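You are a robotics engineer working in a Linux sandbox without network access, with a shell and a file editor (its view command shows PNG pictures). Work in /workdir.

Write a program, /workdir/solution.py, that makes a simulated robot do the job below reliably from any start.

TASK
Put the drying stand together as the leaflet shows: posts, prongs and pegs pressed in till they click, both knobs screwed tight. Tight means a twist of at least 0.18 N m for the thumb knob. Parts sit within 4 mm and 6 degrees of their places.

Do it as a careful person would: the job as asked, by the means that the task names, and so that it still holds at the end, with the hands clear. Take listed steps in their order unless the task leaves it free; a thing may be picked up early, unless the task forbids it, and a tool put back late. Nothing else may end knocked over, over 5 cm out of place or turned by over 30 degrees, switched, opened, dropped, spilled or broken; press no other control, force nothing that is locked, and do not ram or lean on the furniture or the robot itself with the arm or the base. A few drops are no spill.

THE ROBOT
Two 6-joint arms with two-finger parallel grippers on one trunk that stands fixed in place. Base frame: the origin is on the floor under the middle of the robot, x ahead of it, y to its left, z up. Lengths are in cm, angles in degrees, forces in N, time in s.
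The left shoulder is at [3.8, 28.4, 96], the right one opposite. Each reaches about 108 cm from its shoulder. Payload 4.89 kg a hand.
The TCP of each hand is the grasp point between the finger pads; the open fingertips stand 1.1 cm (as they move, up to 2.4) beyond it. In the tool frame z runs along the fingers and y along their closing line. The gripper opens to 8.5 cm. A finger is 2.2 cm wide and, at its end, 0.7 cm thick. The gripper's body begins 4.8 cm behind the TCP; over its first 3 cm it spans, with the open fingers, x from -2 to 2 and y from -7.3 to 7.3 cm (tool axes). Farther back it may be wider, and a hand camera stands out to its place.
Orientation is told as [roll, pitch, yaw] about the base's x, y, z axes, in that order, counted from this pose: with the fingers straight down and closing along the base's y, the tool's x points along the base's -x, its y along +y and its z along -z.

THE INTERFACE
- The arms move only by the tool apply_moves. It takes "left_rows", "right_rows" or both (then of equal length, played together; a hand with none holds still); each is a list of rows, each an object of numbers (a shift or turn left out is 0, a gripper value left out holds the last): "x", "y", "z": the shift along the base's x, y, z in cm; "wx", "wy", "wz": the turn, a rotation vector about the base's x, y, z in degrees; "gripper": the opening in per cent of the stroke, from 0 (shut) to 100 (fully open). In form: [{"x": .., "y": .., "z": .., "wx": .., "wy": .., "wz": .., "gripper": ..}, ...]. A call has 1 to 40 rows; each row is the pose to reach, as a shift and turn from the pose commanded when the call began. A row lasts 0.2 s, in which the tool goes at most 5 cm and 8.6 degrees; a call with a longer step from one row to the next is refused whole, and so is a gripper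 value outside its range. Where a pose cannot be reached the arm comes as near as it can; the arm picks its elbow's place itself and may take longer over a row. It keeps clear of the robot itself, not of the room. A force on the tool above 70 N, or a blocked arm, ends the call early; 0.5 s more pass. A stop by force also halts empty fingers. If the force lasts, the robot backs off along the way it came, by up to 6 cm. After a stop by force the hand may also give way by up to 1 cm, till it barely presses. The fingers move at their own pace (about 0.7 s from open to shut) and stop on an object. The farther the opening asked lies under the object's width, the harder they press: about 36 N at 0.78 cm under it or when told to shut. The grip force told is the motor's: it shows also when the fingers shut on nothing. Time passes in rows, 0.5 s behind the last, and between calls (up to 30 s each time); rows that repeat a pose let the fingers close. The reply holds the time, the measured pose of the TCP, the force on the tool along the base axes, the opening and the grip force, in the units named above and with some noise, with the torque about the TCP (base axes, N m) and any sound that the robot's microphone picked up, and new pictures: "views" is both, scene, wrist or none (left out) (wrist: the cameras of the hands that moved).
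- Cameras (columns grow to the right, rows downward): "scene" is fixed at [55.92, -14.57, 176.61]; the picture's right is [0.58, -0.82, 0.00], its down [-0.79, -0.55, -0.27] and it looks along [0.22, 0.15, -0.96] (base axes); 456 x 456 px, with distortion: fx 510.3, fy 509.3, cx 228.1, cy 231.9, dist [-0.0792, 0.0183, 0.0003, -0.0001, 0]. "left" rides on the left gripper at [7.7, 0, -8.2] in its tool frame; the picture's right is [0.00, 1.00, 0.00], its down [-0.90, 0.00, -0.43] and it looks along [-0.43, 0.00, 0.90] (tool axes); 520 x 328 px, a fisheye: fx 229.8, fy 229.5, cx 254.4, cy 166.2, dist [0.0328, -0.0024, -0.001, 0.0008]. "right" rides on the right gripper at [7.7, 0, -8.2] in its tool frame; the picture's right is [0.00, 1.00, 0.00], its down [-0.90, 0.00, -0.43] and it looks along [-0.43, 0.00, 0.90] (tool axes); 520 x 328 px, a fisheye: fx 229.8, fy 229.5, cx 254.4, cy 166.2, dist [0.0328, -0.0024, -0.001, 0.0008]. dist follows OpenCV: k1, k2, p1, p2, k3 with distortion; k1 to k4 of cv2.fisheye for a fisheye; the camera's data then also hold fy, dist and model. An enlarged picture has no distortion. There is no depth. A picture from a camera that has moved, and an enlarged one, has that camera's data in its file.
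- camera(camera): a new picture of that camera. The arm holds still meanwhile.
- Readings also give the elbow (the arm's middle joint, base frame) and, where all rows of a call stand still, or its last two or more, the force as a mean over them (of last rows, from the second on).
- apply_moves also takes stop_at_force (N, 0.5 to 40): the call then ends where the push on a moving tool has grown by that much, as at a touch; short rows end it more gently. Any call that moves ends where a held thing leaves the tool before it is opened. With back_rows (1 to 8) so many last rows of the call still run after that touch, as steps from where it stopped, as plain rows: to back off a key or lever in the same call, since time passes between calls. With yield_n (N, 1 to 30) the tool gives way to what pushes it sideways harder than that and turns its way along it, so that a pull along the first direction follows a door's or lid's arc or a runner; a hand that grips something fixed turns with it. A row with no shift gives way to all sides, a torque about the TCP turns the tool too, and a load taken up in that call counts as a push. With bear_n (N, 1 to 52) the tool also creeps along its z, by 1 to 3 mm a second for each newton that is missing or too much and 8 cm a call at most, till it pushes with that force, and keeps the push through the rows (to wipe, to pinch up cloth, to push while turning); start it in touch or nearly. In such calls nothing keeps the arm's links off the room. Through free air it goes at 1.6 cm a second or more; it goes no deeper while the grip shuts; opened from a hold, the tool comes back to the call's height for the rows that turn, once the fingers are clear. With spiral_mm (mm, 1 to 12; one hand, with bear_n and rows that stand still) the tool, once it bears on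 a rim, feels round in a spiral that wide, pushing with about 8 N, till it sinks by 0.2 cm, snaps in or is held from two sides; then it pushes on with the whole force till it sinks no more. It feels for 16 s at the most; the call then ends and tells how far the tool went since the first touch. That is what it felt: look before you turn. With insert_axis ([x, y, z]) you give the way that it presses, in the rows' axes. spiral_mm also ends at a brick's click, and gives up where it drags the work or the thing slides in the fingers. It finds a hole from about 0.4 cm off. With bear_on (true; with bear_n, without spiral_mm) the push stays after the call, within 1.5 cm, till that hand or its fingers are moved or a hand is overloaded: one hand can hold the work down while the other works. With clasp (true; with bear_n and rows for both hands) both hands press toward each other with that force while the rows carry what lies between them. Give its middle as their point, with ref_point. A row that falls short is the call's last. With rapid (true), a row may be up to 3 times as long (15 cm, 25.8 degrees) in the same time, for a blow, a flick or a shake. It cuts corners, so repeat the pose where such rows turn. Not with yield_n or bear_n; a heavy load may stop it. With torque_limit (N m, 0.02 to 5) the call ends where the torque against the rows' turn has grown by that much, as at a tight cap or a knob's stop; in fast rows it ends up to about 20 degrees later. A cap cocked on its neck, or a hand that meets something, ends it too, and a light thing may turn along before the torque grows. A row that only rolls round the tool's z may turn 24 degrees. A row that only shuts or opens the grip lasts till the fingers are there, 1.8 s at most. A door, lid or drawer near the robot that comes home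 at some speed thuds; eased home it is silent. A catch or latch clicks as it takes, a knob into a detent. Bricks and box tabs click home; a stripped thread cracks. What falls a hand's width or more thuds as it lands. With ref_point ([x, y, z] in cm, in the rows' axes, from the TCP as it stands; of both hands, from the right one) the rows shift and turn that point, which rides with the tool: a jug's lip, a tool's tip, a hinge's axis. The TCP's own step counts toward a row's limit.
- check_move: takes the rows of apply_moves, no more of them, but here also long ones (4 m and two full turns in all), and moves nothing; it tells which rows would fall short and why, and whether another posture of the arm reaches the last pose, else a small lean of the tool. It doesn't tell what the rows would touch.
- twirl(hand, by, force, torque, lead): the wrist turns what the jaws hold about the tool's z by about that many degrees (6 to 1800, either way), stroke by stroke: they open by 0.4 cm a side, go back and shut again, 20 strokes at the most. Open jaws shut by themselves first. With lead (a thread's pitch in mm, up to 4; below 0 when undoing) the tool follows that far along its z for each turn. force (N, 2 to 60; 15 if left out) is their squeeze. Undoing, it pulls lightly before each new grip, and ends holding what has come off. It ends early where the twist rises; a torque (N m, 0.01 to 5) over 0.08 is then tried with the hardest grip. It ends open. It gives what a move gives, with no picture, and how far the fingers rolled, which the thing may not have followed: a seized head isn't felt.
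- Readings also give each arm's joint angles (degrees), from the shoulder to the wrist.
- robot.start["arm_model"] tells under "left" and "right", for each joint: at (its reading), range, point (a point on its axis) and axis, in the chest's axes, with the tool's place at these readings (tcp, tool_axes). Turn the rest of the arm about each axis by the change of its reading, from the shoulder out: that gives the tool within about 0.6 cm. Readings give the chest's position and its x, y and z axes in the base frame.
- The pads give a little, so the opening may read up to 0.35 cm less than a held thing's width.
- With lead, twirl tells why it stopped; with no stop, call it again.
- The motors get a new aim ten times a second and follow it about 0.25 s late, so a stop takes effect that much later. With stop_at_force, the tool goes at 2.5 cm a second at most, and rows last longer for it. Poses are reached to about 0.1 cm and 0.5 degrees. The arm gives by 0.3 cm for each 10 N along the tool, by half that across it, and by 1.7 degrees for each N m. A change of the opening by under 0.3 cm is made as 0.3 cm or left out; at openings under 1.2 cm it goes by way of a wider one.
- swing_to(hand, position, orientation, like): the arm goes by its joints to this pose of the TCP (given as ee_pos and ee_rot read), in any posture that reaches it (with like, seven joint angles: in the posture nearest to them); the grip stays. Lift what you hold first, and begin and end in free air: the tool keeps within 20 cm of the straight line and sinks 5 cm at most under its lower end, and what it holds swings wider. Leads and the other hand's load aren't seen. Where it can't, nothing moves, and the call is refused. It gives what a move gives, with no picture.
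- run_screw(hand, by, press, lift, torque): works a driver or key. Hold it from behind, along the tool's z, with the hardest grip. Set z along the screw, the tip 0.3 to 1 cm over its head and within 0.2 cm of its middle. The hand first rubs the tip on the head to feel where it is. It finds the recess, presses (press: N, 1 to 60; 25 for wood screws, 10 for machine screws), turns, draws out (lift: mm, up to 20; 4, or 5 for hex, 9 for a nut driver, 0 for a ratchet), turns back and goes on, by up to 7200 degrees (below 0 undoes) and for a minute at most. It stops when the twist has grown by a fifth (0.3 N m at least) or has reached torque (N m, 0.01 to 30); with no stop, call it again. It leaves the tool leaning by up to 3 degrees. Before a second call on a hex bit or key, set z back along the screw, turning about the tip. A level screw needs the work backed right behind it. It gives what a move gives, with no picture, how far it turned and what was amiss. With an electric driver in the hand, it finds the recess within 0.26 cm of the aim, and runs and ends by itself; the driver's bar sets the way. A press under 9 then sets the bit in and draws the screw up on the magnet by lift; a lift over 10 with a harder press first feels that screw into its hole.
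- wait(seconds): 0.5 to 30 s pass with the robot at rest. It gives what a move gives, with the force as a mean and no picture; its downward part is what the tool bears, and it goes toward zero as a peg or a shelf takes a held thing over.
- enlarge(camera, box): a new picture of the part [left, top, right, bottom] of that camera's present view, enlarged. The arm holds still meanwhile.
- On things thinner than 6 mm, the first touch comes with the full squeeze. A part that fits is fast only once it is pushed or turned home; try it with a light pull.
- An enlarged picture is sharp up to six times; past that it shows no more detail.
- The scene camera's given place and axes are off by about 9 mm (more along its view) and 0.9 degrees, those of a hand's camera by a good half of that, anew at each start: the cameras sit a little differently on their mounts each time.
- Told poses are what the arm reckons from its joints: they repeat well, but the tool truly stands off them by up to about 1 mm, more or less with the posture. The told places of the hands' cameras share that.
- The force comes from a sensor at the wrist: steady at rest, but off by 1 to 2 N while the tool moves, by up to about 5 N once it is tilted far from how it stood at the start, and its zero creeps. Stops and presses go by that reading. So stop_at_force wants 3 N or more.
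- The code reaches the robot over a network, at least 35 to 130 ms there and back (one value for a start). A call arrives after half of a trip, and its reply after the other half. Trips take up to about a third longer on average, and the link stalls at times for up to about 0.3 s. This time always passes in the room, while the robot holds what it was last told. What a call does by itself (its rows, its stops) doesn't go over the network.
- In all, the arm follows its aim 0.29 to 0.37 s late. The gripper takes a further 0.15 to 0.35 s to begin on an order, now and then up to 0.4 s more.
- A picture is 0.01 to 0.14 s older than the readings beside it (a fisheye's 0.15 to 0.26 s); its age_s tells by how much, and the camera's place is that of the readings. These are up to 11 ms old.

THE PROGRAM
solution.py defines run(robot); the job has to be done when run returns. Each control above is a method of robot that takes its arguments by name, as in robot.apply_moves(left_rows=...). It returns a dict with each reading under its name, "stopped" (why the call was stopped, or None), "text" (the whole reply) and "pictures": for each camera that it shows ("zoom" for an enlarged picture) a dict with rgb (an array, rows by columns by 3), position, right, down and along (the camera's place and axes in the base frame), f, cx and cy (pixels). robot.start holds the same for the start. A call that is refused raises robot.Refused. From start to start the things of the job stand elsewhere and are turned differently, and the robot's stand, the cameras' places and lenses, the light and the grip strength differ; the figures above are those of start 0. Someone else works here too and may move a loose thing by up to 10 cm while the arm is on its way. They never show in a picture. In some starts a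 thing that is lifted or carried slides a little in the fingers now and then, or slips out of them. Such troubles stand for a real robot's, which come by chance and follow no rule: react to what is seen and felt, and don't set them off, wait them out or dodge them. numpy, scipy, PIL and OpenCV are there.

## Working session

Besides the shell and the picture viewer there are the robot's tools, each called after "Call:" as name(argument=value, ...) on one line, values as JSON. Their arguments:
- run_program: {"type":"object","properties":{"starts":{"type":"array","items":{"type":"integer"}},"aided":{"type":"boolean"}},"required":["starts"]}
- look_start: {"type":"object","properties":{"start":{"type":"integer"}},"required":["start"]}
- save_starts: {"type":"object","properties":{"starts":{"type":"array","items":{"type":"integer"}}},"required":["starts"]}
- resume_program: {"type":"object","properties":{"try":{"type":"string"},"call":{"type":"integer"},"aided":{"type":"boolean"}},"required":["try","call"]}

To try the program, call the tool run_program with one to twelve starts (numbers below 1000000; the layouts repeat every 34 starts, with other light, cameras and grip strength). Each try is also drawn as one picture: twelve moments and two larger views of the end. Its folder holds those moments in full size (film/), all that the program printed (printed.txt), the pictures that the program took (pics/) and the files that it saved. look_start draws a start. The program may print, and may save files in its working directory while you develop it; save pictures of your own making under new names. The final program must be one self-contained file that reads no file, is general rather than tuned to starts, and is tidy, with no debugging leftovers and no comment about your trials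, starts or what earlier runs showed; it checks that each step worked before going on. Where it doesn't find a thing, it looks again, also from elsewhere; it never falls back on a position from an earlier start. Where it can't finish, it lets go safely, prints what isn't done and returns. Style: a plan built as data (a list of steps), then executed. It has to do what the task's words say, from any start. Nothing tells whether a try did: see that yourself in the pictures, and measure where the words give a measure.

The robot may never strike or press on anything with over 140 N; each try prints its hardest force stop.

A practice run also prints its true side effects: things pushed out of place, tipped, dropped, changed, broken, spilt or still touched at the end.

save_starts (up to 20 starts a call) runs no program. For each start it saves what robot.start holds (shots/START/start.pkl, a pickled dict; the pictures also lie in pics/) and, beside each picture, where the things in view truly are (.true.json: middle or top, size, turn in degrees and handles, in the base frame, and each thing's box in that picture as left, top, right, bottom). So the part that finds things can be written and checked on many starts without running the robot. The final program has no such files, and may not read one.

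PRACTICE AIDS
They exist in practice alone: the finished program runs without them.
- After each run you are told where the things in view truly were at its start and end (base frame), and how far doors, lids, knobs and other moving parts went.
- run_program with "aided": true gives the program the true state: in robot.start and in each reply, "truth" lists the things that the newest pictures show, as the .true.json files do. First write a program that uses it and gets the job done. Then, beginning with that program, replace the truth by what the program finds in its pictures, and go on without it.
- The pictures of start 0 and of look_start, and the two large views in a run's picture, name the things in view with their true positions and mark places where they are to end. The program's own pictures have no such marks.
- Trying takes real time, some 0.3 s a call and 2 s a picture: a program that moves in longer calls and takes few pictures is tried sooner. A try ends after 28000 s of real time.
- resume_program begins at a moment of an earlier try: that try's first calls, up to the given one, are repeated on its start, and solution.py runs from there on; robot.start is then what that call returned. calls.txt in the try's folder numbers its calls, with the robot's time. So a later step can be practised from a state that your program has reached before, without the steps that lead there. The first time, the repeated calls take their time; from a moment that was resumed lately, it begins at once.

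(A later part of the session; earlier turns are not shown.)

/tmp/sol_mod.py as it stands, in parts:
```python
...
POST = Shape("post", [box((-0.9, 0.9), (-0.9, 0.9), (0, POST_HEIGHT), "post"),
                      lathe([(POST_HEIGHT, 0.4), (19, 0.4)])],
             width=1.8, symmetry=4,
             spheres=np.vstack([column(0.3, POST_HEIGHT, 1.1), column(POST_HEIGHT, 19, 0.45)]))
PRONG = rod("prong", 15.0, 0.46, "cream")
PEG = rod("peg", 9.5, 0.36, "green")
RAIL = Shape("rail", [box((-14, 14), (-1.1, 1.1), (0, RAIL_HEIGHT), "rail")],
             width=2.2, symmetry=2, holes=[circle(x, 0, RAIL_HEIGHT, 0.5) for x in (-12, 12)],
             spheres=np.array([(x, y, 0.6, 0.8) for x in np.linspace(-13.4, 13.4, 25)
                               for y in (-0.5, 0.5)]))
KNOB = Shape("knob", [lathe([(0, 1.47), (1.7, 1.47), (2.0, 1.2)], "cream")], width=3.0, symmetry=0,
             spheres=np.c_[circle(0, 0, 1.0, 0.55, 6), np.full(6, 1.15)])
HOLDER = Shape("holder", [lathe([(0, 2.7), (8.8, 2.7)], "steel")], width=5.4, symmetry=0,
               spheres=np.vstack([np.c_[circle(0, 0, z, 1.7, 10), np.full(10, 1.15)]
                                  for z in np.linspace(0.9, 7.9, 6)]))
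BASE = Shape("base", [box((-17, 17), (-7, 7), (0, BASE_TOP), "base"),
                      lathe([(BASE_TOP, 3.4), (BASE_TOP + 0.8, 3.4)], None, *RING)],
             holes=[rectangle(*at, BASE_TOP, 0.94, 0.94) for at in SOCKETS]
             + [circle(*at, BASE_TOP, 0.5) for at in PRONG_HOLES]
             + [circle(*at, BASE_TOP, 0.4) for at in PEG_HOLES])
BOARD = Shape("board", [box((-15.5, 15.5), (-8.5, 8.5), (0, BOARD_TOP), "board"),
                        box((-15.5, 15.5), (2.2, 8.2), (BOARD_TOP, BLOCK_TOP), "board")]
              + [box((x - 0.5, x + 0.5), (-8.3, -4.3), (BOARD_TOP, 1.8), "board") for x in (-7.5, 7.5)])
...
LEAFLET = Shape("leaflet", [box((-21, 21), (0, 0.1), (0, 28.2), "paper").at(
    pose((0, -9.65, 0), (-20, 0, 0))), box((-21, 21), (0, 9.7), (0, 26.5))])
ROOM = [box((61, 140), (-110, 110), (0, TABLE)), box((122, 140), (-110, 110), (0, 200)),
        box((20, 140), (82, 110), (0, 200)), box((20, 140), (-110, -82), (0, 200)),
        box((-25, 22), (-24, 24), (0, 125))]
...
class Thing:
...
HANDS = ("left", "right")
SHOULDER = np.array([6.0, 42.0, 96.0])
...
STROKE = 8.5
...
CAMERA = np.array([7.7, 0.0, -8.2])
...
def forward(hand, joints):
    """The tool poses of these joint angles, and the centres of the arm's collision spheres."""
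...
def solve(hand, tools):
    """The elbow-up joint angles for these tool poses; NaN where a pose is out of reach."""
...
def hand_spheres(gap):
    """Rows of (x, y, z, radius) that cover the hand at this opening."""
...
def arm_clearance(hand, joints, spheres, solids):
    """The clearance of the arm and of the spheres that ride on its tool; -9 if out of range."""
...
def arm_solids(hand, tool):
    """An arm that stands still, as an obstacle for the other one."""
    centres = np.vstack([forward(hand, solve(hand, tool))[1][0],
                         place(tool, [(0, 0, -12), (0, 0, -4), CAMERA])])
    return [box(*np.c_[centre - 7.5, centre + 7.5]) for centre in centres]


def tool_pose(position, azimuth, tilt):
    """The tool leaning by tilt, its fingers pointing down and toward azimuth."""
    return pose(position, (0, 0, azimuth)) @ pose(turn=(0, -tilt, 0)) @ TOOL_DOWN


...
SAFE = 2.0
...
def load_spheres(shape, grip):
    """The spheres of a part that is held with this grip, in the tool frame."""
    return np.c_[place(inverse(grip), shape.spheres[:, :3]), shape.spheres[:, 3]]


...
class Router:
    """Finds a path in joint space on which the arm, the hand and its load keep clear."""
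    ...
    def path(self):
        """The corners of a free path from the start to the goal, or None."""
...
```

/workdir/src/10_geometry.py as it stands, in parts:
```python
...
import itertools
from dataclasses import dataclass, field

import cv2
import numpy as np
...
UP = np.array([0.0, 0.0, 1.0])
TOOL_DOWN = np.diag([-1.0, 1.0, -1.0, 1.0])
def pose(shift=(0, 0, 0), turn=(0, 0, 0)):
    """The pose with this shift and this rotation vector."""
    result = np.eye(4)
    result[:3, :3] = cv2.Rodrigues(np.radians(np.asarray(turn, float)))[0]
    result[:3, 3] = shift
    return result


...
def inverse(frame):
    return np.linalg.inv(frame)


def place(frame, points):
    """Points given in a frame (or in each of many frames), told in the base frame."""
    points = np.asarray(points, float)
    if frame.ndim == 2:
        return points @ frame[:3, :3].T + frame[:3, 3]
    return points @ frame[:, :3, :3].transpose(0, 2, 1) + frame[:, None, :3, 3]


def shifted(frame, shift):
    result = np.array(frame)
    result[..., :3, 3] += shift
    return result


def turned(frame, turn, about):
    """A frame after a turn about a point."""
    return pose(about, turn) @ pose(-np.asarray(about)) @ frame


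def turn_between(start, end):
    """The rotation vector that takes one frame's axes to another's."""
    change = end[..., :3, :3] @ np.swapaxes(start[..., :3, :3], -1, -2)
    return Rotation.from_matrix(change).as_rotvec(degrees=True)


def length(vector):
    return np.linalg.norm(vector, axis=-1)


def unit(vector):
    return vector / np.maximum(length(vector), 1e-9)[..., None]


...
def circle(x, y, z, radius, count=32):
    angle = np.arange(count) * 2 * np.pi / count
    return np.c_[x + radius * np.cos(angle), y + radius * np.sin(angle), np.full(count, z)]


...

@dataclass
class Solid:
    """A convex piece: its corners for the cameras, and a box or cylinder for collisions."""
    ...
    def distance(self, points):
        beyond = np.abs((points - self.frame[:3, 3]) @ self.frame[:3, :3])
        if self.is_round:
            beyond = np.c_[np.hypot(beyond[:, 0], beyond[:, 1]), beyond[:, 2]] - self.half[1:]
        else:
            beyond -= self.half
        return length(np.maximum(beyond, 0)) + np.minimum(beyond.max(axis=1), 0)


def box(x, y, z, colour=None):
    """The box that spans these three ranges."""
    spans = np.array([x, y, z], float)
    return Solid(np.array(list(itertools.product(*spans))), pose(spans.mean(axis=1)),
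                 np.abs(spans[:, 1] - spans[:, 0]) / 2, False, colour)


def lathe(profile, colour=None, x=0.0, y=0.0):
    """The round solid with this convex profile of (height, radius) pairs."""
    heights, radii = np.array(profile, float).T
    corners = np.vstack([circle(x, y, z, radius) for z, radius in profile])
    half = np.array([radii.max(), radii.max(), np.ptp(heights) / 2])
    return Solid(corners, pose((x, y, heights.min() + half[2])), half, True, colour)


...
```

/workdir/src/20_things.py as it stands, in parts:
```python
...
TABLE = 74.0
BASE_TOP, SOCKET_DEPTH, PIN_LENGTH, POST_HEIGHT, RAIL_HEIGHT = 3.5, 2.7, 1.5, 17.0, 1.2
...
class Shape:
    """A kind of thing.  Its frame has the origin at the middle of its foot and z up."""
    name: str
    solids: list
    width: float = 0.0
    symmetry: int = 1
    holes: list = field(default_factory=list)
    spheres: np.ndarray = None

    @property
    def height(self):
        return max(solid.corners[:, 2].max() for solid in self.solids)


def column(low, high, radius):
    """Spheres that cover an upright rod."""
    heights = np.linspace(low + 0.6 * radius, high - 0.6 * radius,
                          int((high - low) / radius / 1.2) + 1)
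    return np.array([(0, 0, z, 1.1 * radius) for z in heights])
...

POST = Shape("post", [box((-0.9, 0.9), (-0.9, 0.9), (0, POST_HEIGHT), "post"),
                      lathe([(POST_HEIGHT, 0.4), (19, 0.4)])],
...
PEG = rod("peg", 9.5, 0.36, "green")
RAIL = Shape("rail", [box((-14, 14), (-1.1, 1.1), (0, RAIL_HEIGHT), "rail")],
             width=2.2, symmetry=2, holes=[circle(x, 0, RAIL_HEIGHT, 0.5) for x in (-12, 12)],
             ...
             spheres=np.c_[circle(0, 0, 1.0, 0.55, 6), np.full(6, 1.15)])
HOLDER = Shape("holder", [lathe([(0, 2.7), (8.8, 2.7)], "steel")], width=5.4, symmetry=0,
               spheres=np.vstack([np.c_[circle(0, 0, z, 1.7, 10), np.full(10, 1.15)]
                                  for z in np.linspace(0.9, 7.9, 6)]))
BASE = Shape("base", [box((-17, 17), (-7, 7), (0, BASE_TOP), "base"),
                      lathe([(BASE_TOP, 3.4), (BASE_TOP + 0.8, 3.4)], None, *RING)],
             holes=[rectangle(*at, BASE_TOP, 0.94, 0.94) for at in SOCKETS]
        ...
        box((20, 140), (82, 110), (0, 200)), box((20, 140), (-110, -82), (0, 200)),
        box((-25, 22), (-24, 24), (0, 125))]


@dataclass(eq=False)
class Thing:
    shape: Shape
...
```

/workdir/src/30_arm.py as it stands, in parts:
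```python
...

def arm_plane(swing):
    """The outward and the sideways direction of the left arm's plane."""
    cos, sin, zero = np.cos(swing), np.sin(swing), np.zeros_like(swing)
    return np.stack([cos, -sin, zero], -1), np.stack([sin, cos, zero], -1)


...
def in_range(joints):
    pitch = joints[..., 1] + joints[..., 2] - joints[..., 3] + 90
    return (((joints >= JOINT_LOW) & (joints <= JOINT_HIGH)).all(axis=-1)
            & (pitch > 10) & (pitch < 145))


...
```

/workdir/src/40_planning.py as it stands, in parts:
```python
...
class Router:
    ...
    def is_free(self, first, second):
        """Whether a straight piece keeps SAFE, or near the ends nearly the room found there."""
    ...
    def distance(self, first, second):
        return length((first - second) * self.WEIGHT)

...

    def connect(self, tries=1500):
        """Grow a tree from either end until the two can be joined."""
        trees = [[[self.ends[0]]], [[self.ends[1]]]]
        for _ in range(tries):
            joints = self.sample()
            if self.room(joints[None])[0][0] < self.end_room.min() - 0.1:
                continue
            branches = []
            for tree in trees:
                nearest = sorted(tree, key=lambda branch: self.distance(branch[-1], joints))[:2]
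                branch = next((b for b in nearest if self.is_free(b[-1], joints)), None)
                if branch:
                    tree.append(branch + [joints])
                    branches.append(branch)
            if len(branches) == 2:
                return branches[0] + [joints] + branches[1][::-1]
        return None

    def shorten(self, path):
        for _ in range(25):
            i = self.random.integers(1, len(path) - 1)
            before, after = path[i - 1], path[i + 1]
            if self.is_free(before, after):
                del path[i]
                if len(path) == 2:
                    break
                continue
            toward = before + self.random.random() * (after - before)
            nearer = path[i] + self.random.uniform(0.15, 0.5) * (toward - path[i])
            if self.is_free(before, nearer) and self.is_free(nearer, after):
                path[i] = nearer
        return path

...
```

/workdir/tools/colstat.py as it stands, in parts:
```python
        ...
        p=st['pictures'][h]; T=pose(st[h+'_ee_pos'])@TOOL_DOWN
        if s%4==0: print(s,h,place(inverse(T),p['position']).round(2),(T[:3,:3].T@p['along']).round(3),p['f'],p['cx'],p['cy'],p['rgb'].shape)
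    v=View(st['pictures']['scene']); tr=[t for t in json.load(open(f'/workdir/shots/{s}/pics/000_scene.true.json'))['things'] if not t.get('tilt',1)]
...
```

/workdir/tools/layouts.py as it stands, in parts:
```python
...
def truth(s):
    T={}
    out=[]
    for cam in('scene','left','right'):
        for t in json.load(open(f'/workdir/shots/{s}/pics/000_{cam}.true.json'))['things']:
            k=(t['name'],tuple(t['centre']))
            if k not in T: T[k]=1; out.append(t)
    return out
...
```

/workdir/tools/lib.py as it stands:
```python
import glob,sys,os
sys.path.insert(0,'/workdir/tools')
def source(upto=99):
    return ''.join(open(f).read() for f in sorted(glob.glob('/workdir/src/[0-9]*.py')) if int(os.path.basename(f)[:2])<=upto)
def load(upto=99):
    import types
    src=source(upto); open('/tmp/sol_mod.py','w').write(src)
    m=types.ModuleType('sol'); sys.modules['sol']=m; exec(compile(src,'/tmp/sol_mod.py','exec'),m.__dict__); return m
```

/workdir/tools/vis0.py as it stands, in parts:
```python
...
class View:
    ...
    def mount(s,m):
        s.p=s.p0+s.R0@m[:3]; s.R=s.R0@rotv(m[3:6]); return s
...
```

```bash
cd /workdir; df -h /workdir | tail -1; cat runs/013_start0/pics/007_zoom.json 2>/dev/null || ls runs/013_start0/pics | head; python3 - <<'EOF'
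import re
p='/workdir/src/10_geometry.py'; s=open(p).read()
s=s.replace('''        return length(np.maximum(beyond, 0)) + np.minimum(beyond.max(axis=1), 0)
''','''        return length(np.maximum(beyond, 0)) + np.minimum(beyond.max(axis=1), 0)

    def entry(self, eye, rays):
        """How far each ray from the eye runs before it meets this solid; infinite if it misses."""
        eye, rays = (eye - self.frame[:3, 3]) @ self.frame[:3, :3], rays @ self.frame[:3, :3] + 1e-9
        ends = np.sort([(-self.half - eye) / rays, (self.half - eye) / rays], axis=0)
        enter, leave = ends[0].max(axis=1), ends[1].min(axis=1)
        if self.is_round:
            square = (rays[:, :2] ** 2).sum(axis=1)
            closest = -(rays[:, :2] @ eye[:2]) / square
            chord = closest ** 2 - (eye[:2] @ eye[:2] - self.half[0] ** 2) / square
            chord = np.sign(chord) * np.sqrt(np.abs(chord))
            enter, leave = np.maximum(enter, closest - chord), np.minimum(leave, closest + chord)
        return np.where((enter < leave) & (leave > 0), enter, np.inf)
''')
open(p,'w').write(s)
p='/workdir/src/20_things.py'; s=open(p).read()
s=s.replace('''    holes: list = field(default_factory=list)
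''','''    holes: list = field(default_factory=list)
    rims: list = field(default_factory=list)
''')
s=s.replace('POST_HEIGHT), "post")','POST_HEIGHT), "wood")').replace('RAIL_HEIGHT), "rail")','RAIL_HEIGHT), "wood")')
s=s.replace('''[box((-17, 17), (-7, 7), (0, BASE_TOP), "base"),
''','''[box((-17, 17), (-7, 7), (0, BASE_TOP - 0.02)),
                      box((-17, 17), (-7, 7), (BASE_TOP - 0.02, BASE_TOP), "white"),
''').replace('"paper"','"white"')
s=s.replace('''[lathe([(0, 2.7), (8.8, 2.7)], "steel")], width=5.4, symmetry=0,
''','''[lathe([(0, 2.7), (8.8, 2.7)], "steel")], width=5.4, symmetry=0,
               rims=[circle(0, 0, 8.8, 2.7)],
''')
open(p,'w').write(s)
EOF
cat > src/50_vision.py <<'EOF'

# ---------------------------------------------------------------------------- seeing

# A colour is a stretch in the plane (log R/G, log G/B), counted from the grey of the mat.
COLOURS = {"white": ((-0.035, -0.035), (0.0, 0.0), 0.03),
           "steel": ((-0.03, -0.03), (0.2, 0.25), 0.06),
           "cream": ((-0.02, 0.085), (0.045, 0.24), 0.025),
           "wood": ((0.075, 0.16), (0.2, 0.35), 0.028),
           "board": ((0.15, 0.12), (0.24, 0.22), 0.028),
           "green": ((-0.13, 0.2), (-0.22, 0.32), 0.05),
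           "yellow": ((0.1, 0.6), (0.2, 1.1), 0.08),
           "blue": ((-0.22, -0.28), (-0.5, -0.7), 0.09)}
TONES = np.array([[0.3, 2, 0], [0.5, -2, 2], [0.2, 0, -2]], np.float32)
PIXEL_OFFSET = 0.25


@dataclass
class Camera:
    """What has been learnt about a camera: the error of its mount, and its colour cast."""
    mount: np.ndarray = field(default_factory=lambda: np.zeros(6))
    grey: np.ndarray = None


class View:
    """One picture with its lens, and the spheres of the robot that hide part of it."""

    def __init__(self, picture, camera, screens):
        self.camera, self.screens = camera, screens
        left, _, right = np.linalg.svd(np.c_[picture["right"], picture["down"], picture["along"]])
        self.told = pose(picture["position"])
        self.told[:3, :3] = left @ right
        self.model, self.distortion = picture.get("model"), picture.get("dist")
        self.focal = np.array([picture["f"], picture.get("fy", picture["f"])])
        self.centre = np.array([picture["cx"], picture["cy"]]) - PIXEL_OFFSET * bool(self.model)
        self.blur = 1.0 if self.model else 1.6
        rgb = picture["rgb"].astype(np.float32)
        self.size = np.array(rgb.shape[1::-1])
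        self.tones = rgb @ TONES
        red, green, blue = cv2.split(np.log(cv2.GaussianBlur(rgb, (0, 0), 0.6 * self.blur) + 4))
        self.hues = cv2.merge([red - green, green - blue, green])
        if camera.grey is None:
            camera.grey = self.commonest_hue()
        self.hues[..., :2] -= camera.grey

    @property
    def frame(self):
        return self.told @ pose(self.camera.mount[:3], self.camera.mount[3:])

    @property
    def eye(self):
        return self.frame[:3, 3]

    def pixels(self, points):
        frame = self.frame
        local = (points - frame[:3, 3]) @ frame[:3, :3]
        flat, depth, k = local[..., :2], local[..., 2:], self.distortion
        if self.model == "fisheye":
            radius = length(flat)[..., None] + 1e-9
            angle = np.minimum(np.arctan2(radius, depth), 1.5)
            flat = flat / radius * angle * np.polyval([*k[::-1], 1], angle ** 2)
        else:
            flat = flat / np.maximum(depth, 0.01)
            if self.model:
                square = np.minimum((flat ** 2).sum(axis=-1, keepdims=True), 1)
                tangent = np.array([k[3], k[2]])
                flat = (flat * (np.polyval([k[4], k[1], k[0], 1], square) + 2 * (flat @ tangent)[..., None])
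                        + square * tangent)
        return flat * self.focal + self.centre

    def within(self, pixels, margin=2.0):
        margin = np.asarray(margin)[..., None]
        inside = ((pixels > margin) & (pixels < self.size - 1 - margin)).all(axis=-1)
        if self.model == "fisheye":
            inside &= length(pixels - self.centre) < 0.47 * self.size[0] - margin[..., 0]
        return inside

    @staticmethod
    def sample(layers, pixels):
        flat = pixels.reshape(-1, 2).astype(np.float32)
        padded = np.resize(flat, (len(flat) // 1000 + 1, 1000, 2))
        values = cv2.remap(layers, padded, None, cv2.INTER_LINEAR, borderMode=cv2.BORDER_REPLICATE)
        return values.reshape(-1, 3)[:len(flat)].reshape(*pixels.shape[:-1], 3)

    def commonest_hue(self):
        """The colour that most of the table's working area shows, which is the grey mat's."""
        pixels = self.pixels(grid((66, 96), (-25, 45), 1.0) + TABLE * UP)
        hues = self.sample(self.hues, pixels[self.within(pixels)])
        hues = hues[hues[:, 2] > 4, :2]
        alike = length(hues[::5, None] - hues) < 0.03
        return hues[alike[alike.sum(axis=1).argmax()]].mean(axis=0)

    def shows(self, points, solids):
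        """Which points lie in the picture with neither the robot nor a solid in front."""
        eye = self.eye
        rays, far = unit(points - eye), length(points - eye)
        free = self.within(self.pixels(points))
        centres = self.screens[:, :3] - eye
        along = rays @ centres.T
        free &= ~((along > 0) & (along - self.screens[:, 3] < far[:, None])
                  & (length(centres) ** 2 - along ** 2 < self.screens[:, 3] ** 2)).any(axis=1)
        for solid in solids:
            free &= solid.entry(eye, rays) > far - 0.15
        return free


def grid(x_range, y_range, step):
    """Level shifts that fill two ranges."""
    x, y = np.meshgrid(np.arange(x_range[0], x_range[1] + 1e-6, step),
                       np.arange(y_range[0], y_range[1] + 1e-6, step))
    return np.c_[x.ravel(), y.ravel(), np.zeros(x.size)]


def likeness(hues, colour):
    """How well these hues fit a colour, from 0 to 1."""
    start, end, spread = COLOURS[colour]
    run, offset = np.subtract(end, start), hues[..., :2] - start
    offset = offset - np.clip(offset @ run / (run @ run), 0, 1)[..., None] * run
    return np.exp(-0.5 * (offset ** 2).sum(axis=-1) / spread ** 2)


def border_likeness(inner, outer, colour):
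    """How well pairs of hues fit the inside and the outside of an edge of a thing of this colour."""
    step = inner[..., 2] - outer[..., 2]
    if colour == "steel":
        return np.minimum(1, length((inner - outer) * (3, 3, 1)) / 0.25) * likeness(inner, colour)
    same_light = np.exp(-(np.maximum(step, 0) / 0.2) ** 2) if colour != "board" else 1
    return likeness(inner, colour) * (1 - likeness(outer, colour) * same_light)


@dataclass
class Edges:
    """Points on a thing's edges, in its frame, each with its tangent and the way to the outside."""
    points: np.ndarray
    tangents: np.ndarray
    outward: np.ndarray
    colours: np.ndarray

    def __getitem__(self, chosen):
        return Edges(*(values[chosen] for values in vars(self).values()))

    def __len__(self):
        return len(self.points)


def trace(polygon, normal, spacing, colour):
    """Evenly spaced edge points round a convex polygon; normal(points) is the plane's normal there."""
    sides = np.roll(polygon, -1, axis=0) - polygon
    run = np.r_[0, np.cumsum(length(sides))]
    count = int(max(16, run[-1] / spacing))
    along = (np.arange(count) + 0.5) * run[-1] / count
    side = np.searchsorted(run, along) - 1
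    tangents = unit(sides[side])
    points = polygon[side] + (along - run[side])[:, None] * tangents
    outward = unit(np.cross(tangents, normal(points)))
    outward *= np.sign((outward * (points - polygon.mean(axis=0))).sum(axis=1))[:, None]
    return Edges(points, tangents, outward, np.full(count, colour, "U8"))


def outline(shape, frame, eye, spacing):
    """The edges that a thing in this pose shows to the eye: its silhouette, holes and rims."""
    eye = place(inverse(frame), eye)
    found = []
    for solid in shape.solids:
        if not solid.colour:
            continue
        rays = unit(solid.corners - eye)
        axis = unit(rays.mean(axis=0))
        flat = (rays / np.maximum(rays @ axis, 0.02)[:, None]) @ np.linalg.svd(axis[None])[2][1:].T
        hull = cv2.convexHull(np.float32(1000 * flat), returnPoints=False)[:, 0]
        edges = trace(solid.corners[hull], lambda points: points - eye, spacing, solid.colour)
        rays = unit(edges.points + 0.04 * edges.outward - eye)
        bare = np.ones(len(edges), bool)
        for other in shape.solids:
            if other is not solid and other.colour == solid.colour:
                bare &= np.isinf(other.entry(eye, rays))
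        found.append(edges[bare])
    for polygons, colour in ((shape.holes, "hole"), (shape.rims, "steel")):
        found += [trace(polygon, lambda points: UP, spacing, colour) for polygon in polygons
                  if unit(eye - polygon[0])[2] > 0.25]
    return Edges(*map(np.concatenate, zip(*(vars(edges).values() for edges in found))))


def visible_outline(thing, view, things, spacing):
    edges = outline(thing.shape, thing.pose, view.eye, spacing)
    others = [solid for other in things if other is not thing for solid in other.solids]
    points = place(thing.pose, edges.points + 0.04 * edges.outward)
    return edges[view.shows(points, others + thing.solids)]


def measure_edges(view, frame, edges, reach):
    """Look across each edge point, up to reach to either side, for the edge in the picture.

    Gives the pixels found, the normals there, and how well each looks like the edge sought.
    """
    points = place(frame, edges.points)
    pixels = view.pixels(points)
    along = unit(view.pixels(points + 0.01 * edges.tangents @ frame[:3, :3].T) - pixels)
    normals = along[:, ::-1] * (1, -1)
    out = view.pixels(points + 0.01 * edges.outward @ frame[:3, :3].T) - pixels
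    normals *= np.sign((normals * out).sum(axis=1))[:, None]
    radius = np.clip(reach * view.focal[0] / length(points - view.eye), 1.5 * view.blur, 40)
    depth = round(3.5 * view.blur)
    count = int(2 * radius.max()) + depth + 1
    offsets = np.arange(-count, count + 1) / 2
    lines = pixels[:, None] + offsets[:, None] * normals[:, None]
    tones = sum(view.sample(view.tones, lines + side * along[:, None]) for side in (-1, 0, 1)) / 3
    slope = 2 * ndimage.gaussian_filter1d(tones, 1.3 * view.blur, axis=1, order=1)
    strength = length(slope)
    hues = view.sample(view.hues, lines)
    inner, outer = np.roll(hues, depth, axis=1), np.roll(hues, -depth, axis=1)
    fit = np.zeros(strength.shape)
    for colour in set(edges.colours):
        rows = edges.colours == colour
        if colour == "hole":
            fit[rows] = np.clip((outer[rows, :, 2] - inner[rows, :, 2]) / 0.25, 0, 1)
        else:
            fit[rows] = border_likeness(inner[rows], outer[rows], colour)
    peak = (strength >= np.roll(strength, 1, axis=1)) & (strength > np.roll(strength, -1, axis=1))
    peak &= (np.abs(offsets) <= radius[:, None]) & (strength > 2.5 / view.blur)
    merit = peak * np.sqrt(strength) * (fit + 0.1) * np.exp(-0.5 * (offsets / radius[:, None]) ** 2)
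    rows, best = np.arange(len(edges)), merit[:, 1:-1].argmax(axis=1) + 1
    before, top, after = (strength[rows, best + step] for step in (-1, 0, 1))
    offset = offsets[best] + 0.25 * (before - after) / np.minimum(before - 2 * top + after, -1e-6)
    seen = pixels + offset[:, None] * normals
    found = (merit[rows, best] > 0) & view.within(seen, 3 * view.blur)
    return np.where(found[:, None], seen, pixels), normals, found * (fit[rows, best] + 0.1) / 1.1


def refine(loose, views, things, reaches, cameras=()):
    """Fit things, and the mounts of cameras, to the edges in the views.

    loose maps each thing to how far it may well be off: three shifts and three turns, along
    its own axes and about its middle.  Gives for each thing the share of its edges that fit.
    """
    starts = {thing: thing.pose for thing in loose}
    scales = np.array([*loose.values()] + [(0.6, 0.6, 0.6, 0.6, 0.6, 0.6)] * len(cameras), float)

    def adopt(values):
        changes = values.reshape(-1, 6) * scales
        for (thing, start), change in zip(starts.items(), changes):
            middle = thing.shape.height / 2 * UP
            thing.pose = start @ pose(middle + change[:3], change[3:]) @ pose(-middle)
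        for camera, change in zip(cameras, changes[len(starts):]):
            camera.mount = change

    def misses(thing, view, edges, seen, normals):
        return ((view.pixels(place(thing.pose, edges.points)) - seen) * normals).sum(axis=1)

    def residuals(values):
        adopt(values)
        return np.concatenate([values] + [weight * misses(*sight) for sight, weight in weighted])

    values = np.concatenate([np.zeros(6 * len(starts))] + [camera.mount / 0.6 for camera in cameras])
    for reach in reaches:
        sights = []
        for thing, view in itertools.product(loose, views):
            far = length(thing.middle - view.eye)
            spacing = max(5 * view.blur * far / view.focal[0], thing.shape.girth / 160)
            edges = visible_outline(thing, view, things, spacing)
            if len(edges):
                seen, normals, fit = measure_edges(view, thing.pose, edges, reach)
                noise = max(0.45 * view.blur, reach * view.focal[0] / far / 6)
                sights.append(((thing, view, edges, seen, normals), fit, noise))
        for _ in range(3):
            weighted = [(sight, np.sqrt(fit / (noise ** 2 + misses(*sight) ** 2 / 2) / 4))
                        for sight, fit, noise in sights]
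            values = least_squares(residuals, values, method="lm", max_nfev=2).x
            adopt(values)
    shares = {}
    for thing in loose:
        good = [(fit > 0.3) & (np.abs(misses(*sight)) < 1.5 * noise)
                for sight, fit, noise in sights if sight[0] is thing]
        shares[thing] = np.concatenate(good).mean() if good else 0.0
    return shares


def search(shape, frames, shifts, view, things, depth=0.3):
    """Try a thing in each of these poses, moved by each of these shifts.

    Gives the best (score, pose) for each pose; the score tells how well the colours on either
    side of the thing's edges fit, from 0 to 1.  The other things may hide part of it.
    """
    results = []
    for frame in frames:
        edges = outline(shape, frame, view.eye, shape.girth / 70)
        points = place(frame, edges.points)
        across = depth * edges.outward @ frame[:3, :3].T
        if things:
            keep = view.shows(points, [solid for other in things for solid in other.solids])
            if keep.sum() < 12:
                continue
            edges, points, across = edges[keep], points[keep], across[keep]
        alive = shifts
        for stride, survivors in ((len(edges) // 10, 250), (1, 1)):
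            spots = points[::stride] + alive[:, None]
            inner, outer = view.pixels(spots - across[::stride]), view.pixels(spots + across[::stride])
            known = view.within(outer)
            inner, outer = view.sample(view.hues, inner), view.sample(view.hues, outer)
            fit = np.zeros(known.shape)
            for colour in set(edges.colours[::stride]):
                some = edges.colours[::stride] == colour
                if colour == "hole":
                    fit[:, some] = np.clip((outer[:, some, 2] - inner[:, some, 2]) / 0.3, 0, 1)
                else:
                    fit[:, some] = border_likeness(inner[:, some], outer[:, some], colour)
            scores = np.where(known, fit, 0.25).mean(axis=1)
            order = np.argsort(-scores)[:survivors]
            alive = alive[order]
        results.append((scores[order[0]], shifted(frame, alive[0])))
    return sorted(results, key=lambda result: -result[0])

EOF
python3 - <<'EOF'
p='/workdir/src/20_things.py'; s=open(p).read()
s=s.replace('''        return max(solid.corners[:, 2].max() for solid in self.solids)
''','''        return max(solid.corners[:, 2].max() for solid in self.solids)

    @property
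    def girth(self):
        """About how long the thing's outline is."""
        return 2 * np.ptp(np.vstack([solid.corners for solid in self.solids]), axis=0).sum()
''')
s=s.replace("    @property\n    def height","    @cached_property\n    def height").replace("    @property\n    def girth","    @cached_property\n    def girth").replace("@dataclass\nclass Shape","@dataclass(eq=False)\nclass Shape")
open(p,'w').write(s)
p='/workdir/src/10_geometry.py'; s=open(p).read()
s=s.replace("import dataclass, field\n","import dataclass, field\nfrom functools import cached_property\n")
open(p,'w').write(s)
EOF
cat > src/60_body.py <<'EOF'

# ---------------------------------------------------------------------------- moving

MOST_ROWS = 40


class Trouble(Exception):
    """A step did not go as planned."""


def eased(efforts):
    """Where the rows of a move lie, as shares of it, given its effort (in rows) so far at each share."""
    total = efforts[-1]
    count = int(np.ceil(total + 1.5))
    speeds = np.minimum(1, 0.35 * np.minimum(np.arange(count) + 1, count - np.arange(count)))
    while speeds.sum() < total:
        speeds = np.insert(speeds, count // 2, 1.0)
    return np.interp(np.cumsum(speeds) / speeds.sum() * total, efforts,
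                     np.linspace(0, 1, len(efforts)))


class Body:
    """The robot's controls, in terms of absolute poses."""

    def __init__(self, robot):
        self.robot = robot
        self.readings = dict(robot.start)
        self.aim = {hand: self.tool(hand) for hand in HANDS}
        self.cameras = {name: Camera() for name in (*HANDS, "scene")}
        self.sounds = []

    def tool(self, hand):
        turn = Rotation.from_euler("xyz", self.readings[hand + "_ee_rot"], degrees=True)
        return pose(self.readings[hand + "_ee_pos"], turn.as_rotvec(degrees=True)) @ TOOL_DOWN

    def gap(self, hand):
        return self.readings[hand + "_finger_gap"]

    def force(self, hand):
        return np.array(self.readings.get(hand + "_mean force") or self.readings[hand + "_contact_force"])

    def torque(self, hand):
        return np.array(self.readings[hand + "_ft_torque"])

    def send(self, hand, rows, **options):
        """One call of apply_moves; gives why it was stopped, or None."""
        self.readings = self.robot.apply_moves(**{hand + "_rows": rows}, **options)
        self.sounds += [line for line in self.readings["text"].splitlines() if "heard" in line]
        return self.readings["stopped"]

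    def play(self, hand, tools, gap=None, **options):
        """Go through these poses, one a row; gives why the arm was stopped, or None."""
        for first in range(0, len(tools), MOST_ROWS):
            chunk, aim = np.array(tools[first:first + MOST_ROWS]), self.aim[hand]
            rows, last = [], np.zeros(3)
            for shift, turn in zip(chunk[:, :3, 3] - aim[:3, 3], turn_between(aim, chunk)):
                last = min(turn, turn - 360 * unit(turn), key=lambda way: length(way - last))
                rows.append(dict(zip(("x", "y", "z", "wx", "wy", "wz"), map(float, [*shift, *last]))))
                if gap is not None:
                    rows[-1]["gripper"] = float(np.clip(100 * gap / STROKE, 0, 100))
            stopped = self.send(hand, rows, **options)
            self.aim[hand], tool = chunk[-1].copy(), self.tool(hand)
            if stopped or length(tool[:3, 3] - chunk[-1, :3, 3]) > 0.17:
                self.aim[hand][:3, 3] = tool[:3, 3]
            if length(turn_between(tool, chunk[-1])) > 1.0:
                self.aim[hand][:3, :3] = tool[:3, :3]
            if stopped:
                return stopped
        return None

    def line(self, hand, goal, step=2.5, gap=None, **options):
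        """Go straight to a pose, by at most step a row."""
        start = self.aim[hand]
        shift, turn = goal[:3, 3] - start[:3, 3], turn_between(start, goal)
        shares = eased([0, max(length(shift) / step, length(turn) / 6, 0.01)])
        tools = [shifted(turned(start, share * turn, start[:3, 3]), share * shift) for share in shares]
        return self.play(hand, tools + tools[-1:], gap, **options)

    def shift(self, hand, shift, step=2.5, **options):
        return self.line(hand, shifted(self.aim[hand], shift), step, **options)

    def follow(self, hand, corners, gap=None):
        """Go along a path in joint space, slowing down at its corners."""
        tools = []
        for start, end in zip(corners, corners[1:]):
            fine = forward(hand, np.linspace(start, end, 60))[0]
            efforts = np.maximum(length(np.diff(fine[:, :3, 3], axis=0)) / 4.2,
                                 length(turn_between(fine[:-1], fine[1:])) / 7.5) + 1e-6
            shares = eased(np.r_[0, np.cumsum(efforts)])
            tools += list(forward(hand, start + shares[:, None] * (end - start))[0])
        return self.play(hand, tools + tools[-1:], gap)

    def grip(self, hand, gap):
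        """Set the fingers' opening and wait for them."""
        return self.send(hand, [{"gripper": float(np.clip(100 * gap / STROKE, 0, 100))}])

    def screens(self):
        """The spheres of both arms and hands, which hide things from the cameras."""
        spheres = []
        for hand in HANDS:
            tool, on_hand = self.tool(hand), hand_spheres(self.gap(hand))[:-2]
            spheres += [np.c_[place(tool, on_hand[:, :3]), on_hand[:, 3]],
                        np.c_[forward(hand, solve(hand, tool))[1][0], ARM_RADII]]
        return np.vstack(spheres)

    def look(self, camera):
        picture = self.robot.camera(camera=camera)["pictures"][camera]
        return View(picture, self.cameras[camera], self.screens())

    def zoom(self, camera, view, points):
        """An enlarged picture of the part of a fresh view that shows these points."""
        pixels = view.pixels(np.asarray(points))
        half = np.clip(np.ptp(pixels, axis=0).max() / 2, view.size[0] / 11, view.size.min() / 2 - 1)
        middle = np.clip((pixels.min(axis=0) + pixels.max(axis=0)) / 2, half, view.size - half - 1)
        corners = [round(value) for value in (*(middle - half), *(middle + half))]
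        picture = self.robot.enlarge(camera=camera, box=corners)["pictures"]["zoom"]
        return View(picture, self.cameras[camera], self.screens())

EOF
```

```text
/dev/vda        252G  1.6G   80G   2% /
000_left.json
000_left.png
000_right.json
000_right.png
000_scene.json
000_scene.png
008_zoom.json
008_zoom.png
011_zoom.json
011_zoom.png
```

```bash
cd /workdir; cat > src/70_cell.py <<'EOF'

# ---------------------------------------------------------------------------- getting about

PARKED = {"left": tool_pose((42, 47, 108), 0, 0), "right": tool_pose((42, -47, 108), 0, 0)}
UNSEEN = box((61, 140), (-110, 110), (0, 95))


class Cell:
    """The robot among the things that it knows of."""

    def __init__(self, robot):
        self.body = Body(robot)
        self.things = []
        self.held = {}

    def all(self, shape):
        return [thing for thing in self.things if thing.shape is shape]

    def solids(self, *without):
        known = [solid for thing in self.things if thing not in without for solid in thing.solids]
        return ROOM + (known if self.things else [UNSEEN])

    def is_parked(self, hand):
        return length(self.body.tool(hand)[:3, 3] - PARKED[hand][:3, 3]) < 2

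    def travel(self, hand, goal, gap=None):
        """Take a hand, with what it holds, to a pose by a free path, the other arm out of the way."""
        other = HANDS[hand == "left"]
        if goal is not PARKED[hand] and not self.is_parked(other):
            self.travel(other, PARKED[other])
        body, part = self.body, self.held.get(hand)
        start = body.aim[hand]
        spheres = [hand_spheres(body.gap(hand))]
        if gap is not None:
            spheres.append(hand_spheres(gap))
        if part:
            spheres.append(load_spheres(part.shape, part.grip))
        solids = self.solids(part) + arm_solids(other, body.tool(other))
        corners = Router(hand, np.vstack(spheres), solids, start, goal).path()
        if not corners:
            raise Trouble("no free path")
        stopped = body.follow(hand, corners, gap)
        if stopped:
            raise Trouble(stopped)

    def park(self):
        for hand in HANDS:
            if not self.is_parked(hand):
                self.travel(hand, PARKED[hand])

    def viewpoint(self, hand, point, distance, aside, tilt):
        """A free pose from which the hand's camera sees a point, turned aside from the arm's line."""
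        line = (point - SHOULDER * (1, 1 if hand == "left" else -1, 1)) * (1, 1, 0)
        tool = tool_pose(point, np.degrees(np.arctan2(line[1], line[0])) + aside, tilt)
        tool = tool @ pose(-CAMERA - distance * unit(np.array([-0.2, 0, 1])))
        shifts = sorted(itertools.product(range(0, 40, 2), range(0, 20, 2)), key=lambda s: np.hypot(*s))
        tools = np.array([shifted(tool, up * UP - back * unit(line)) for back, up in shifts])
        joints = solve(hand, tools)
        room = arm_clearance(hand, joints, hand_spheres(STROKE), self.solids())
        free = np.flatnonzero((room > SAFE + 0.2) & (joints[:, 2] > 22))
        return tools[free[0]] if len(free) else None

    def views_of(self, hand, point, distance, angles):
        """Pictures of a point from the hand's camera, one for each pair of (aside, tilt) in reach."""
        views = []
        for aside, tilt in angles:
            tool = self.viewpoint(hand, point, distance, aside, tilt)
            if tool is not None:
                self.travel(hand, tool, STROKE)
                views.append(self.body.look(hand))
        return views

EOF
cat > src/dev_rec.py <<'EOF'

# ---- development recorder
import pickle as _pk, time as _tm, traceback as _tb
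class _Rec:
    def __init__(s, robot):
        s._r = robot; s.start = robot.start; s.Refused = robot.Refused; s.log = []
        s._put('start', {}, robot.start)
    def _put(s, name, k, r):
        r = dict(r); r['pictures'] = {c: {**p, 'rgb': cv2.imencode('.png', p['rgb'])[1]} for c, p in (r.get('pictures') or {}).items()}
        with open('rec.pkl', 'wb' if name == 'start' else 'ab') as f: _pk.dump((name, k, r), f)
        s.log.append(name); s.last = r
    def __getattr__(s, name):
        def call(**k):
            r = getattr(s._r, name)(**k); s._put(name, k, r); return r
        return call
_run = run
def run(robot):
    global REC
    REC = _Rec(robot); t = _tm.time(), _tm.process_time()
    try: _run(REC)
    except Exception: _tb.print_exc(file=__import__('sys').stdout)
    print('wall %.0f cpu %.0f' % (_tm.time() - t[0], _tm.process_time() - t[1]))
EOF
cat > /tmp/collect.py <<'EOF'
def run(robot):
    c=Cell(robot); b=c.body
    c.park()
    v=b.look('scene'); T=robot.last['truth']
    b.zoom('scene',v,[(64,-35,74),(95,-35,74),(64,15,74),(95,15,90)])
    b.zoom('scene',v,[(64,0,74),(95,0,74),(64,50,74),(95,50,74)])
    sh={'base':BASE,'rail':RAIL,'holder':HOLDER,'post':POST,'knob':KNOB,'prong':PRONG,'peg':PEG}
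    for t in T:
        for k,s in sh.items():
            if t['name'].endswith(k):
                c.things.append(Thing(s,pose((*t['centre'][:2],t['foot_top_z'][0]),(0,0,t['yaw']))))
    p=max(c.all(POST),key=lambda t:t.pose[1,3]); by=p.pose[1,3]-12.5
    c.things.append(Thing(BOARD,pose((p.pose[0,3]-5.2,by,74),(0,0,-90))))
    c.things.append(Thing(LEAFLET,pose((108,by+20,74),(0,0,-80))))
    B=c.all(BASE)[0]
    for h in HANDS:
        vs=c.views_of(h,B.middle+(0,0,1.5),28,[(-65,0),(0,28),(0,-15),(65,0)]); print(h,len(vs),[v.eye.round() for v in vs])
    print(len(c.views_of('right',c.all(BOARD)[0].middle,32,[(0,10)])))
    for t in c.all(RAIL)+c.all(KNOB)+c.all(HOLDER):
        vs=c.views_of('right',t.middle,{'rail':25,'knob':17,'holder':22}[t.shape.name],[(35,5),(-35,5)]); print(t.shape.name,[length(v.eye-t.middle).round() for v in vs])
EOF
cat src/[1-7]*.py /tmp/collect.py src/dev_rec.py > solution.py
cat > tools/fake.py <<'EOF'
"""kinematic stand-in for quick smoke tests"""
from lib import *; from layouts import truth,start
import numpy as np
from scipy.spatial.transform import Rotation as Rot
class Fake:
    class Refused(Exception): pass
    def __init__(s,n):
        s.start=start(n); s.st=dict(s.start); s.n=n; s.t=0
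    def apply_moves(s,**k):
        for h in('left','right'):
            rows=k.get(h+'_rows')
            if not rows: continue
            P=np.array([[0,0,0]]+[[r.get(a,0) for a in 'xyz'] for r in rows]); W=Rot.from_rotvec([[0,0,0]]+[[r.get('w'+a,0) for a in 'xyz'] for r in rows],degrees=True)
            assert len(rows)<=40 and np.linalg.norm(np.diff(P,axis=0),axis=1).max()<=5 and np.degrees((W[1:]*W[:-1].inv()).magnitude()).max()<8.6
            s.st[h+'_ee_pos']=list(s.st[h+'_ee_pos']+P[-1]); s.st[h+'_ee_rot']=list((W[-1]*Rot.from_euler('xyz',s.st[h+'_ee_rot'],degrees=True)).as_euler('xyz',degrees=True))
            s.t+=.2*len(rows)+.5; print('   move',h,len(rows),np.round(s.st[h+'_ee_pos']),np.round(s.st[h+'_ee_rot']),round(s.t))
        return dict(s.st,pictures={})
    def camera(s,camera): return dict(pictures={camera:s.start['pictures'][camera]},truth=truth(s.n))
    def enlarge(s,camera,box): return dict(pictures={'zoom':s.start['pictures'][camera]})
if __name__=='__main__':
    os.chdir('/tmp'); g={'__name__':'__main__'}; exec(compile(open('/workdir/solution.py').read(),'/workdir/solution.py','exec'),g); g['run'](Fake(int(sys.argv[1])))
EOF
python3 tools/fake.py 4
```

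```text
   move left 11 [ 42.  47. 108.] [0. 0. 0.] 3
   move right 13 [ 42. -47. 108.] [-0.  0.  0.] 6
   move left 13 [77. 38. 97.] [  0.   0. -67.] 9
   move left 13 [69. 40. 96.] [ -0. -28.  -2.] 12
   move left 9 [83. 39. 96.] [ 0. 15. -2.] 14
   move left 12 [77. 42. 97.] [-0.  0. 63.] 17
left 4 [array([ 61.,  33., 115.]), array([ 61.,  33., 115.]), array([ 61.,  33., 115.]), array([ 61.,  33., 115.])]
   move left 13 [ 42.  47. 108.] [-0.  0.  0.] 20
   move right 20 [ 55.  15. 102.] [ -0. -28.  49.] 25
right 1 [array([ 57., -18., 108.])]
   move right 10 [ 68.  -9. 100.] [  0. -10.  28.] 27
1
   move right 8 [ 64. -14.  93.] [-0. -5. 60.] 29
   move right 13 [ 65. -15.  93.] [  0.  -5. -10.] 33
rail [np.float64(37.0), np.float64(37.0)]
   move right 25 [80. -8. 85.] [ 0. -5. 58.] 38
   move right 13 [ 82. -12.  85.] [ -0.  -5. -12.] 41
knob [np.float64(39.0), np.float64(39.0)]
   move right 13 [78. -2. 85.] [ 0. -5. 63.] 44
   move right 13 [81. -5. 85.] [ 0. -5. -7.] 47
knob [np.float64(44.0), np.float64(44.0)]
Traceback (most recent call last):
  File "/workdir/solution.py", line 1116, in run
    try: _run(REC)
         ~~~~^^^^^
  File "/workdir/solution.py", line 1096, in run
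    vs=c.views_of('right',t.middle,{'rail':25,'knob':17,'holder':22}[t.shape.name],[(35,5),(-35,5)]); print(t.shape.name,[length(v.eye-t.middle).round() for v in vs])
  File "/workdir/solution.py", line 1073, in views_of
    self.travel(hand, tool, STROKE)
    ~~~~~~~~~~~^^^^^^^^^^^^^^^^^^^^
  File "/workdir/solution.py", line 1045, in travel
    raise Trouble("no free path")
Trouble: no free path
wall 11 cpu 11
```

```bash
cd /workdir; ls runs/014_start0/film; wc -l src/*.py; python3 -c "
import cv2;i=cv2.imread('runs/014_start0/film.png');print(i.shape);cv2.imwrite('pics/t.png',cv2.resize(i,None,fx=.6,fy=.6,interpolation=cv2.INTER_AREA))"
```

```text
00_0s.png
01_6s.png
02_17s.png
03_23s.png
04_29s.png
05_39s.png
06_47s.png
07_57s.png
08_64s.png
09_70s.png
10_80s.png
11_81s.png
  157 src/10_geometry.py
   97 src/20_things.py
  136 src/30_arm.py
  185 src/40_planning.py
  311 src/50_vision.py
  118 src/60_body.py
   72 src/70_cell.py
   22 src/dev_rec.py
   55 src/exp_core.py
 1153 total
(1000, 1280, 3)
```

View /workdir/pics/t.png

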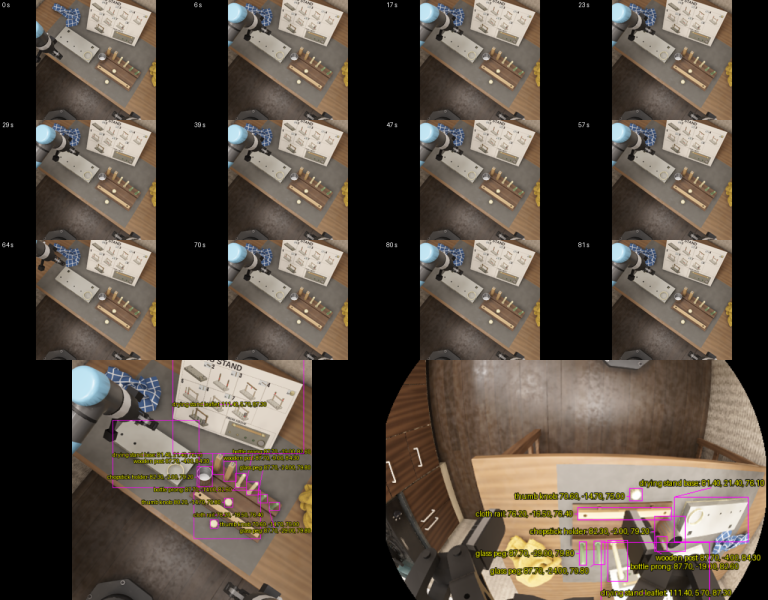

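```bash
cd /workdir; python3 - <<'EOF'
p='/workdir/src/20_things.py'; s=open(p).read()
s=s.replace("box((-25, 22), (-24, 24), (0, 125))","box((-25, 22), (-50, 50), (0, 90))")
open(p,'w').write(s)
p='/workdir/src/40_planning.py'; s=open(p).read()
a=s.index("    def connect(self"); b=s.index("    def shorten")
s=s[:a]+'''    def escapes(self):
        """Postures straight above and behind either end, the nearest first."""
        for far, tool in itertools.product((4, 8, 13, 20, 28), forward(self.hand, self.ends)[0]):
            home = unit((SHOULDER * (1, 1 if self.hand == "left" else -1, 1) - tool[:3, 3]) * (1, 1, 0))
            for way in (UP, -tool[:3, 2], UP + 0.5 * home, 0.4 * UP + home):
                joints = solve(self.hand, shifted(tool, far * unit(way)))[0]
                if in_range(joints):
                    yield joints

    def connect(self, tries=1200):
        """Grow a tree from either end until the two can be joined."""
        trees = [[[self.ends[0]]], [[self.ends[1]]]]
        for joints in itertools.chain(self.escapes(), (self.sample() for _ in range(tries))):
            if self.room(joints[None])[0][0] < min(self.end_room.min(), SAFE) - 0.1:
                continue
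            branches = []
            for tree in trees:
                nearest = sorted(tree, key=lambda branch: self.distance(branch[-1], joints))[:2]
                branch = next((b for b in nearest if self.is_free(b[-1], joints)), None)
                if branch:
                    tree.append(branch + [joints])
                    branches.append(branch)
            if len(branches) == 2:
                return branches[0] + [joints] + branches[1][::-1]
        return None

'''+s[b:]
s=s.replace('home = unit((SHOULDER * (1, 1 if self.hand == "left" else -1, 1) - tool[:3, 3]) * (1, 1, 0))','home = -outward_to(self.hand, tool[:3, 3])')
open(p,'w').write(s)
p='/workdir/src/30_arm.py'; s=open(p).read()
s=s.replace('''def arm_plane(swing):''','''def outward_to(hand, point):
    """The level direction from a hand's shoulder to a point."""
    return unit((point - SHOULDER * (1, 1 if hand == "left" else -1, 1)) * (1, 1, 0))


def arm_plane(swing):''')
open(p,'w').write(s)
p='/workdir/src/70_cell.py'; s=open(p).read()
s=s.replace('''line = (point - SHOULDER * (1, 1 if hand == "left" else -1, 1)) * (1, 1, 0)''','line = outward_to(hand, point)').replace("back * unit(line)","back * line")
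open(p,'w').write(s)
EOF
sed -i "s/'knob':17,'holder':22/'knob':21,'holder':24/" /tmp/collect.py; cat src/[1-7]*.py /tmp/collect.py src/dev_rec.py > solution.py;  python3 tools/fake.py 4; for s in 10 22 13; do python3 tools/fake.py $s | tail -2; done
```

```text
   move left 11 [ 42.  47. 108.] [0. 0. 0.] 3
   move right 13 [ 42. -47. 108.] [-0.  0.  0.] 6
   move left 13 [77. 38. 97.] [  0.   0. -67.] 9
   move left 13 [69. 40. 96.] [ -0. -28.  -2.] 12
   move left 9 [83. 39. 96.] [ 0. 15. -2.] 14
   move left 12 [77. 42. 97.] [-0.  0. 63.] 17
left 4 [array([ 61.,  33., 115.]), array([ 61.,  33., 115.]), array([ 61.,  33., 115.]), array([ 61.,  33., 115.])]
   move left 13 [ 42.  47. 108.] [-0.  0.  0.] 20
   move right 24 [64. 22. 97.] [  0.   0. -16.] 26
   move right 13 [70. 33. 96.] [  0. -28.  49.] 29
   move right 9 [57. 18. 96.] [ 0. 15. 49.] 31
   move right 12 [61. 25. 97.] [  0.   0. 114.] 34
right 4 [array([ 57., -18., 108.]), array([ 57., -18., 108.]), array([ 57., -18., 108.]), array([ 57., -18., 108.])]
   move right 15 [80. -3. 98.] [  0. -10.  28.] 37
1
   move right 8 [ 72. -10.  91.] [-0. -5. 60.] 40
   move right 13 [ 72. -12.  91.] [  0.  -5. -10.] 43
rail [np.float64(37.0), np.float64(37.0)]
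   move right 12 [79. -9. 88.] [ 0. -5. 58.] 46
   move right 13 [ 81. -12.  88.] [ -0.  -5. -12.] 49
knob [np.float64(39.0), np.float64(39.0)]
   move right 13 [81. -1. 92.] [ 0. -5. 63.] 52
   move right 15 [82. -4. 88.] [ 0. -5. -7.] 55
knob [np.float64(44.0), np.float64(44.0)]
   move right 14 [75. 12. 95.] [-0. -5. 72.] 59
   move right 13 [77. 10. 95.] [-0. -5.  2.] 62
holder [np.float64(44.0), np.float64(44.0)]
wall 1 cpu 1
holder [np.float64(61.0), np.float64(61.0)]
wall 1 cpu 1
holder [np.float64(59.0), np.float64(59.0)]
wall 1 cpu 1
holder [np.float64(47.0), np.float64(47.0)]
wall 1 cpu 1
```

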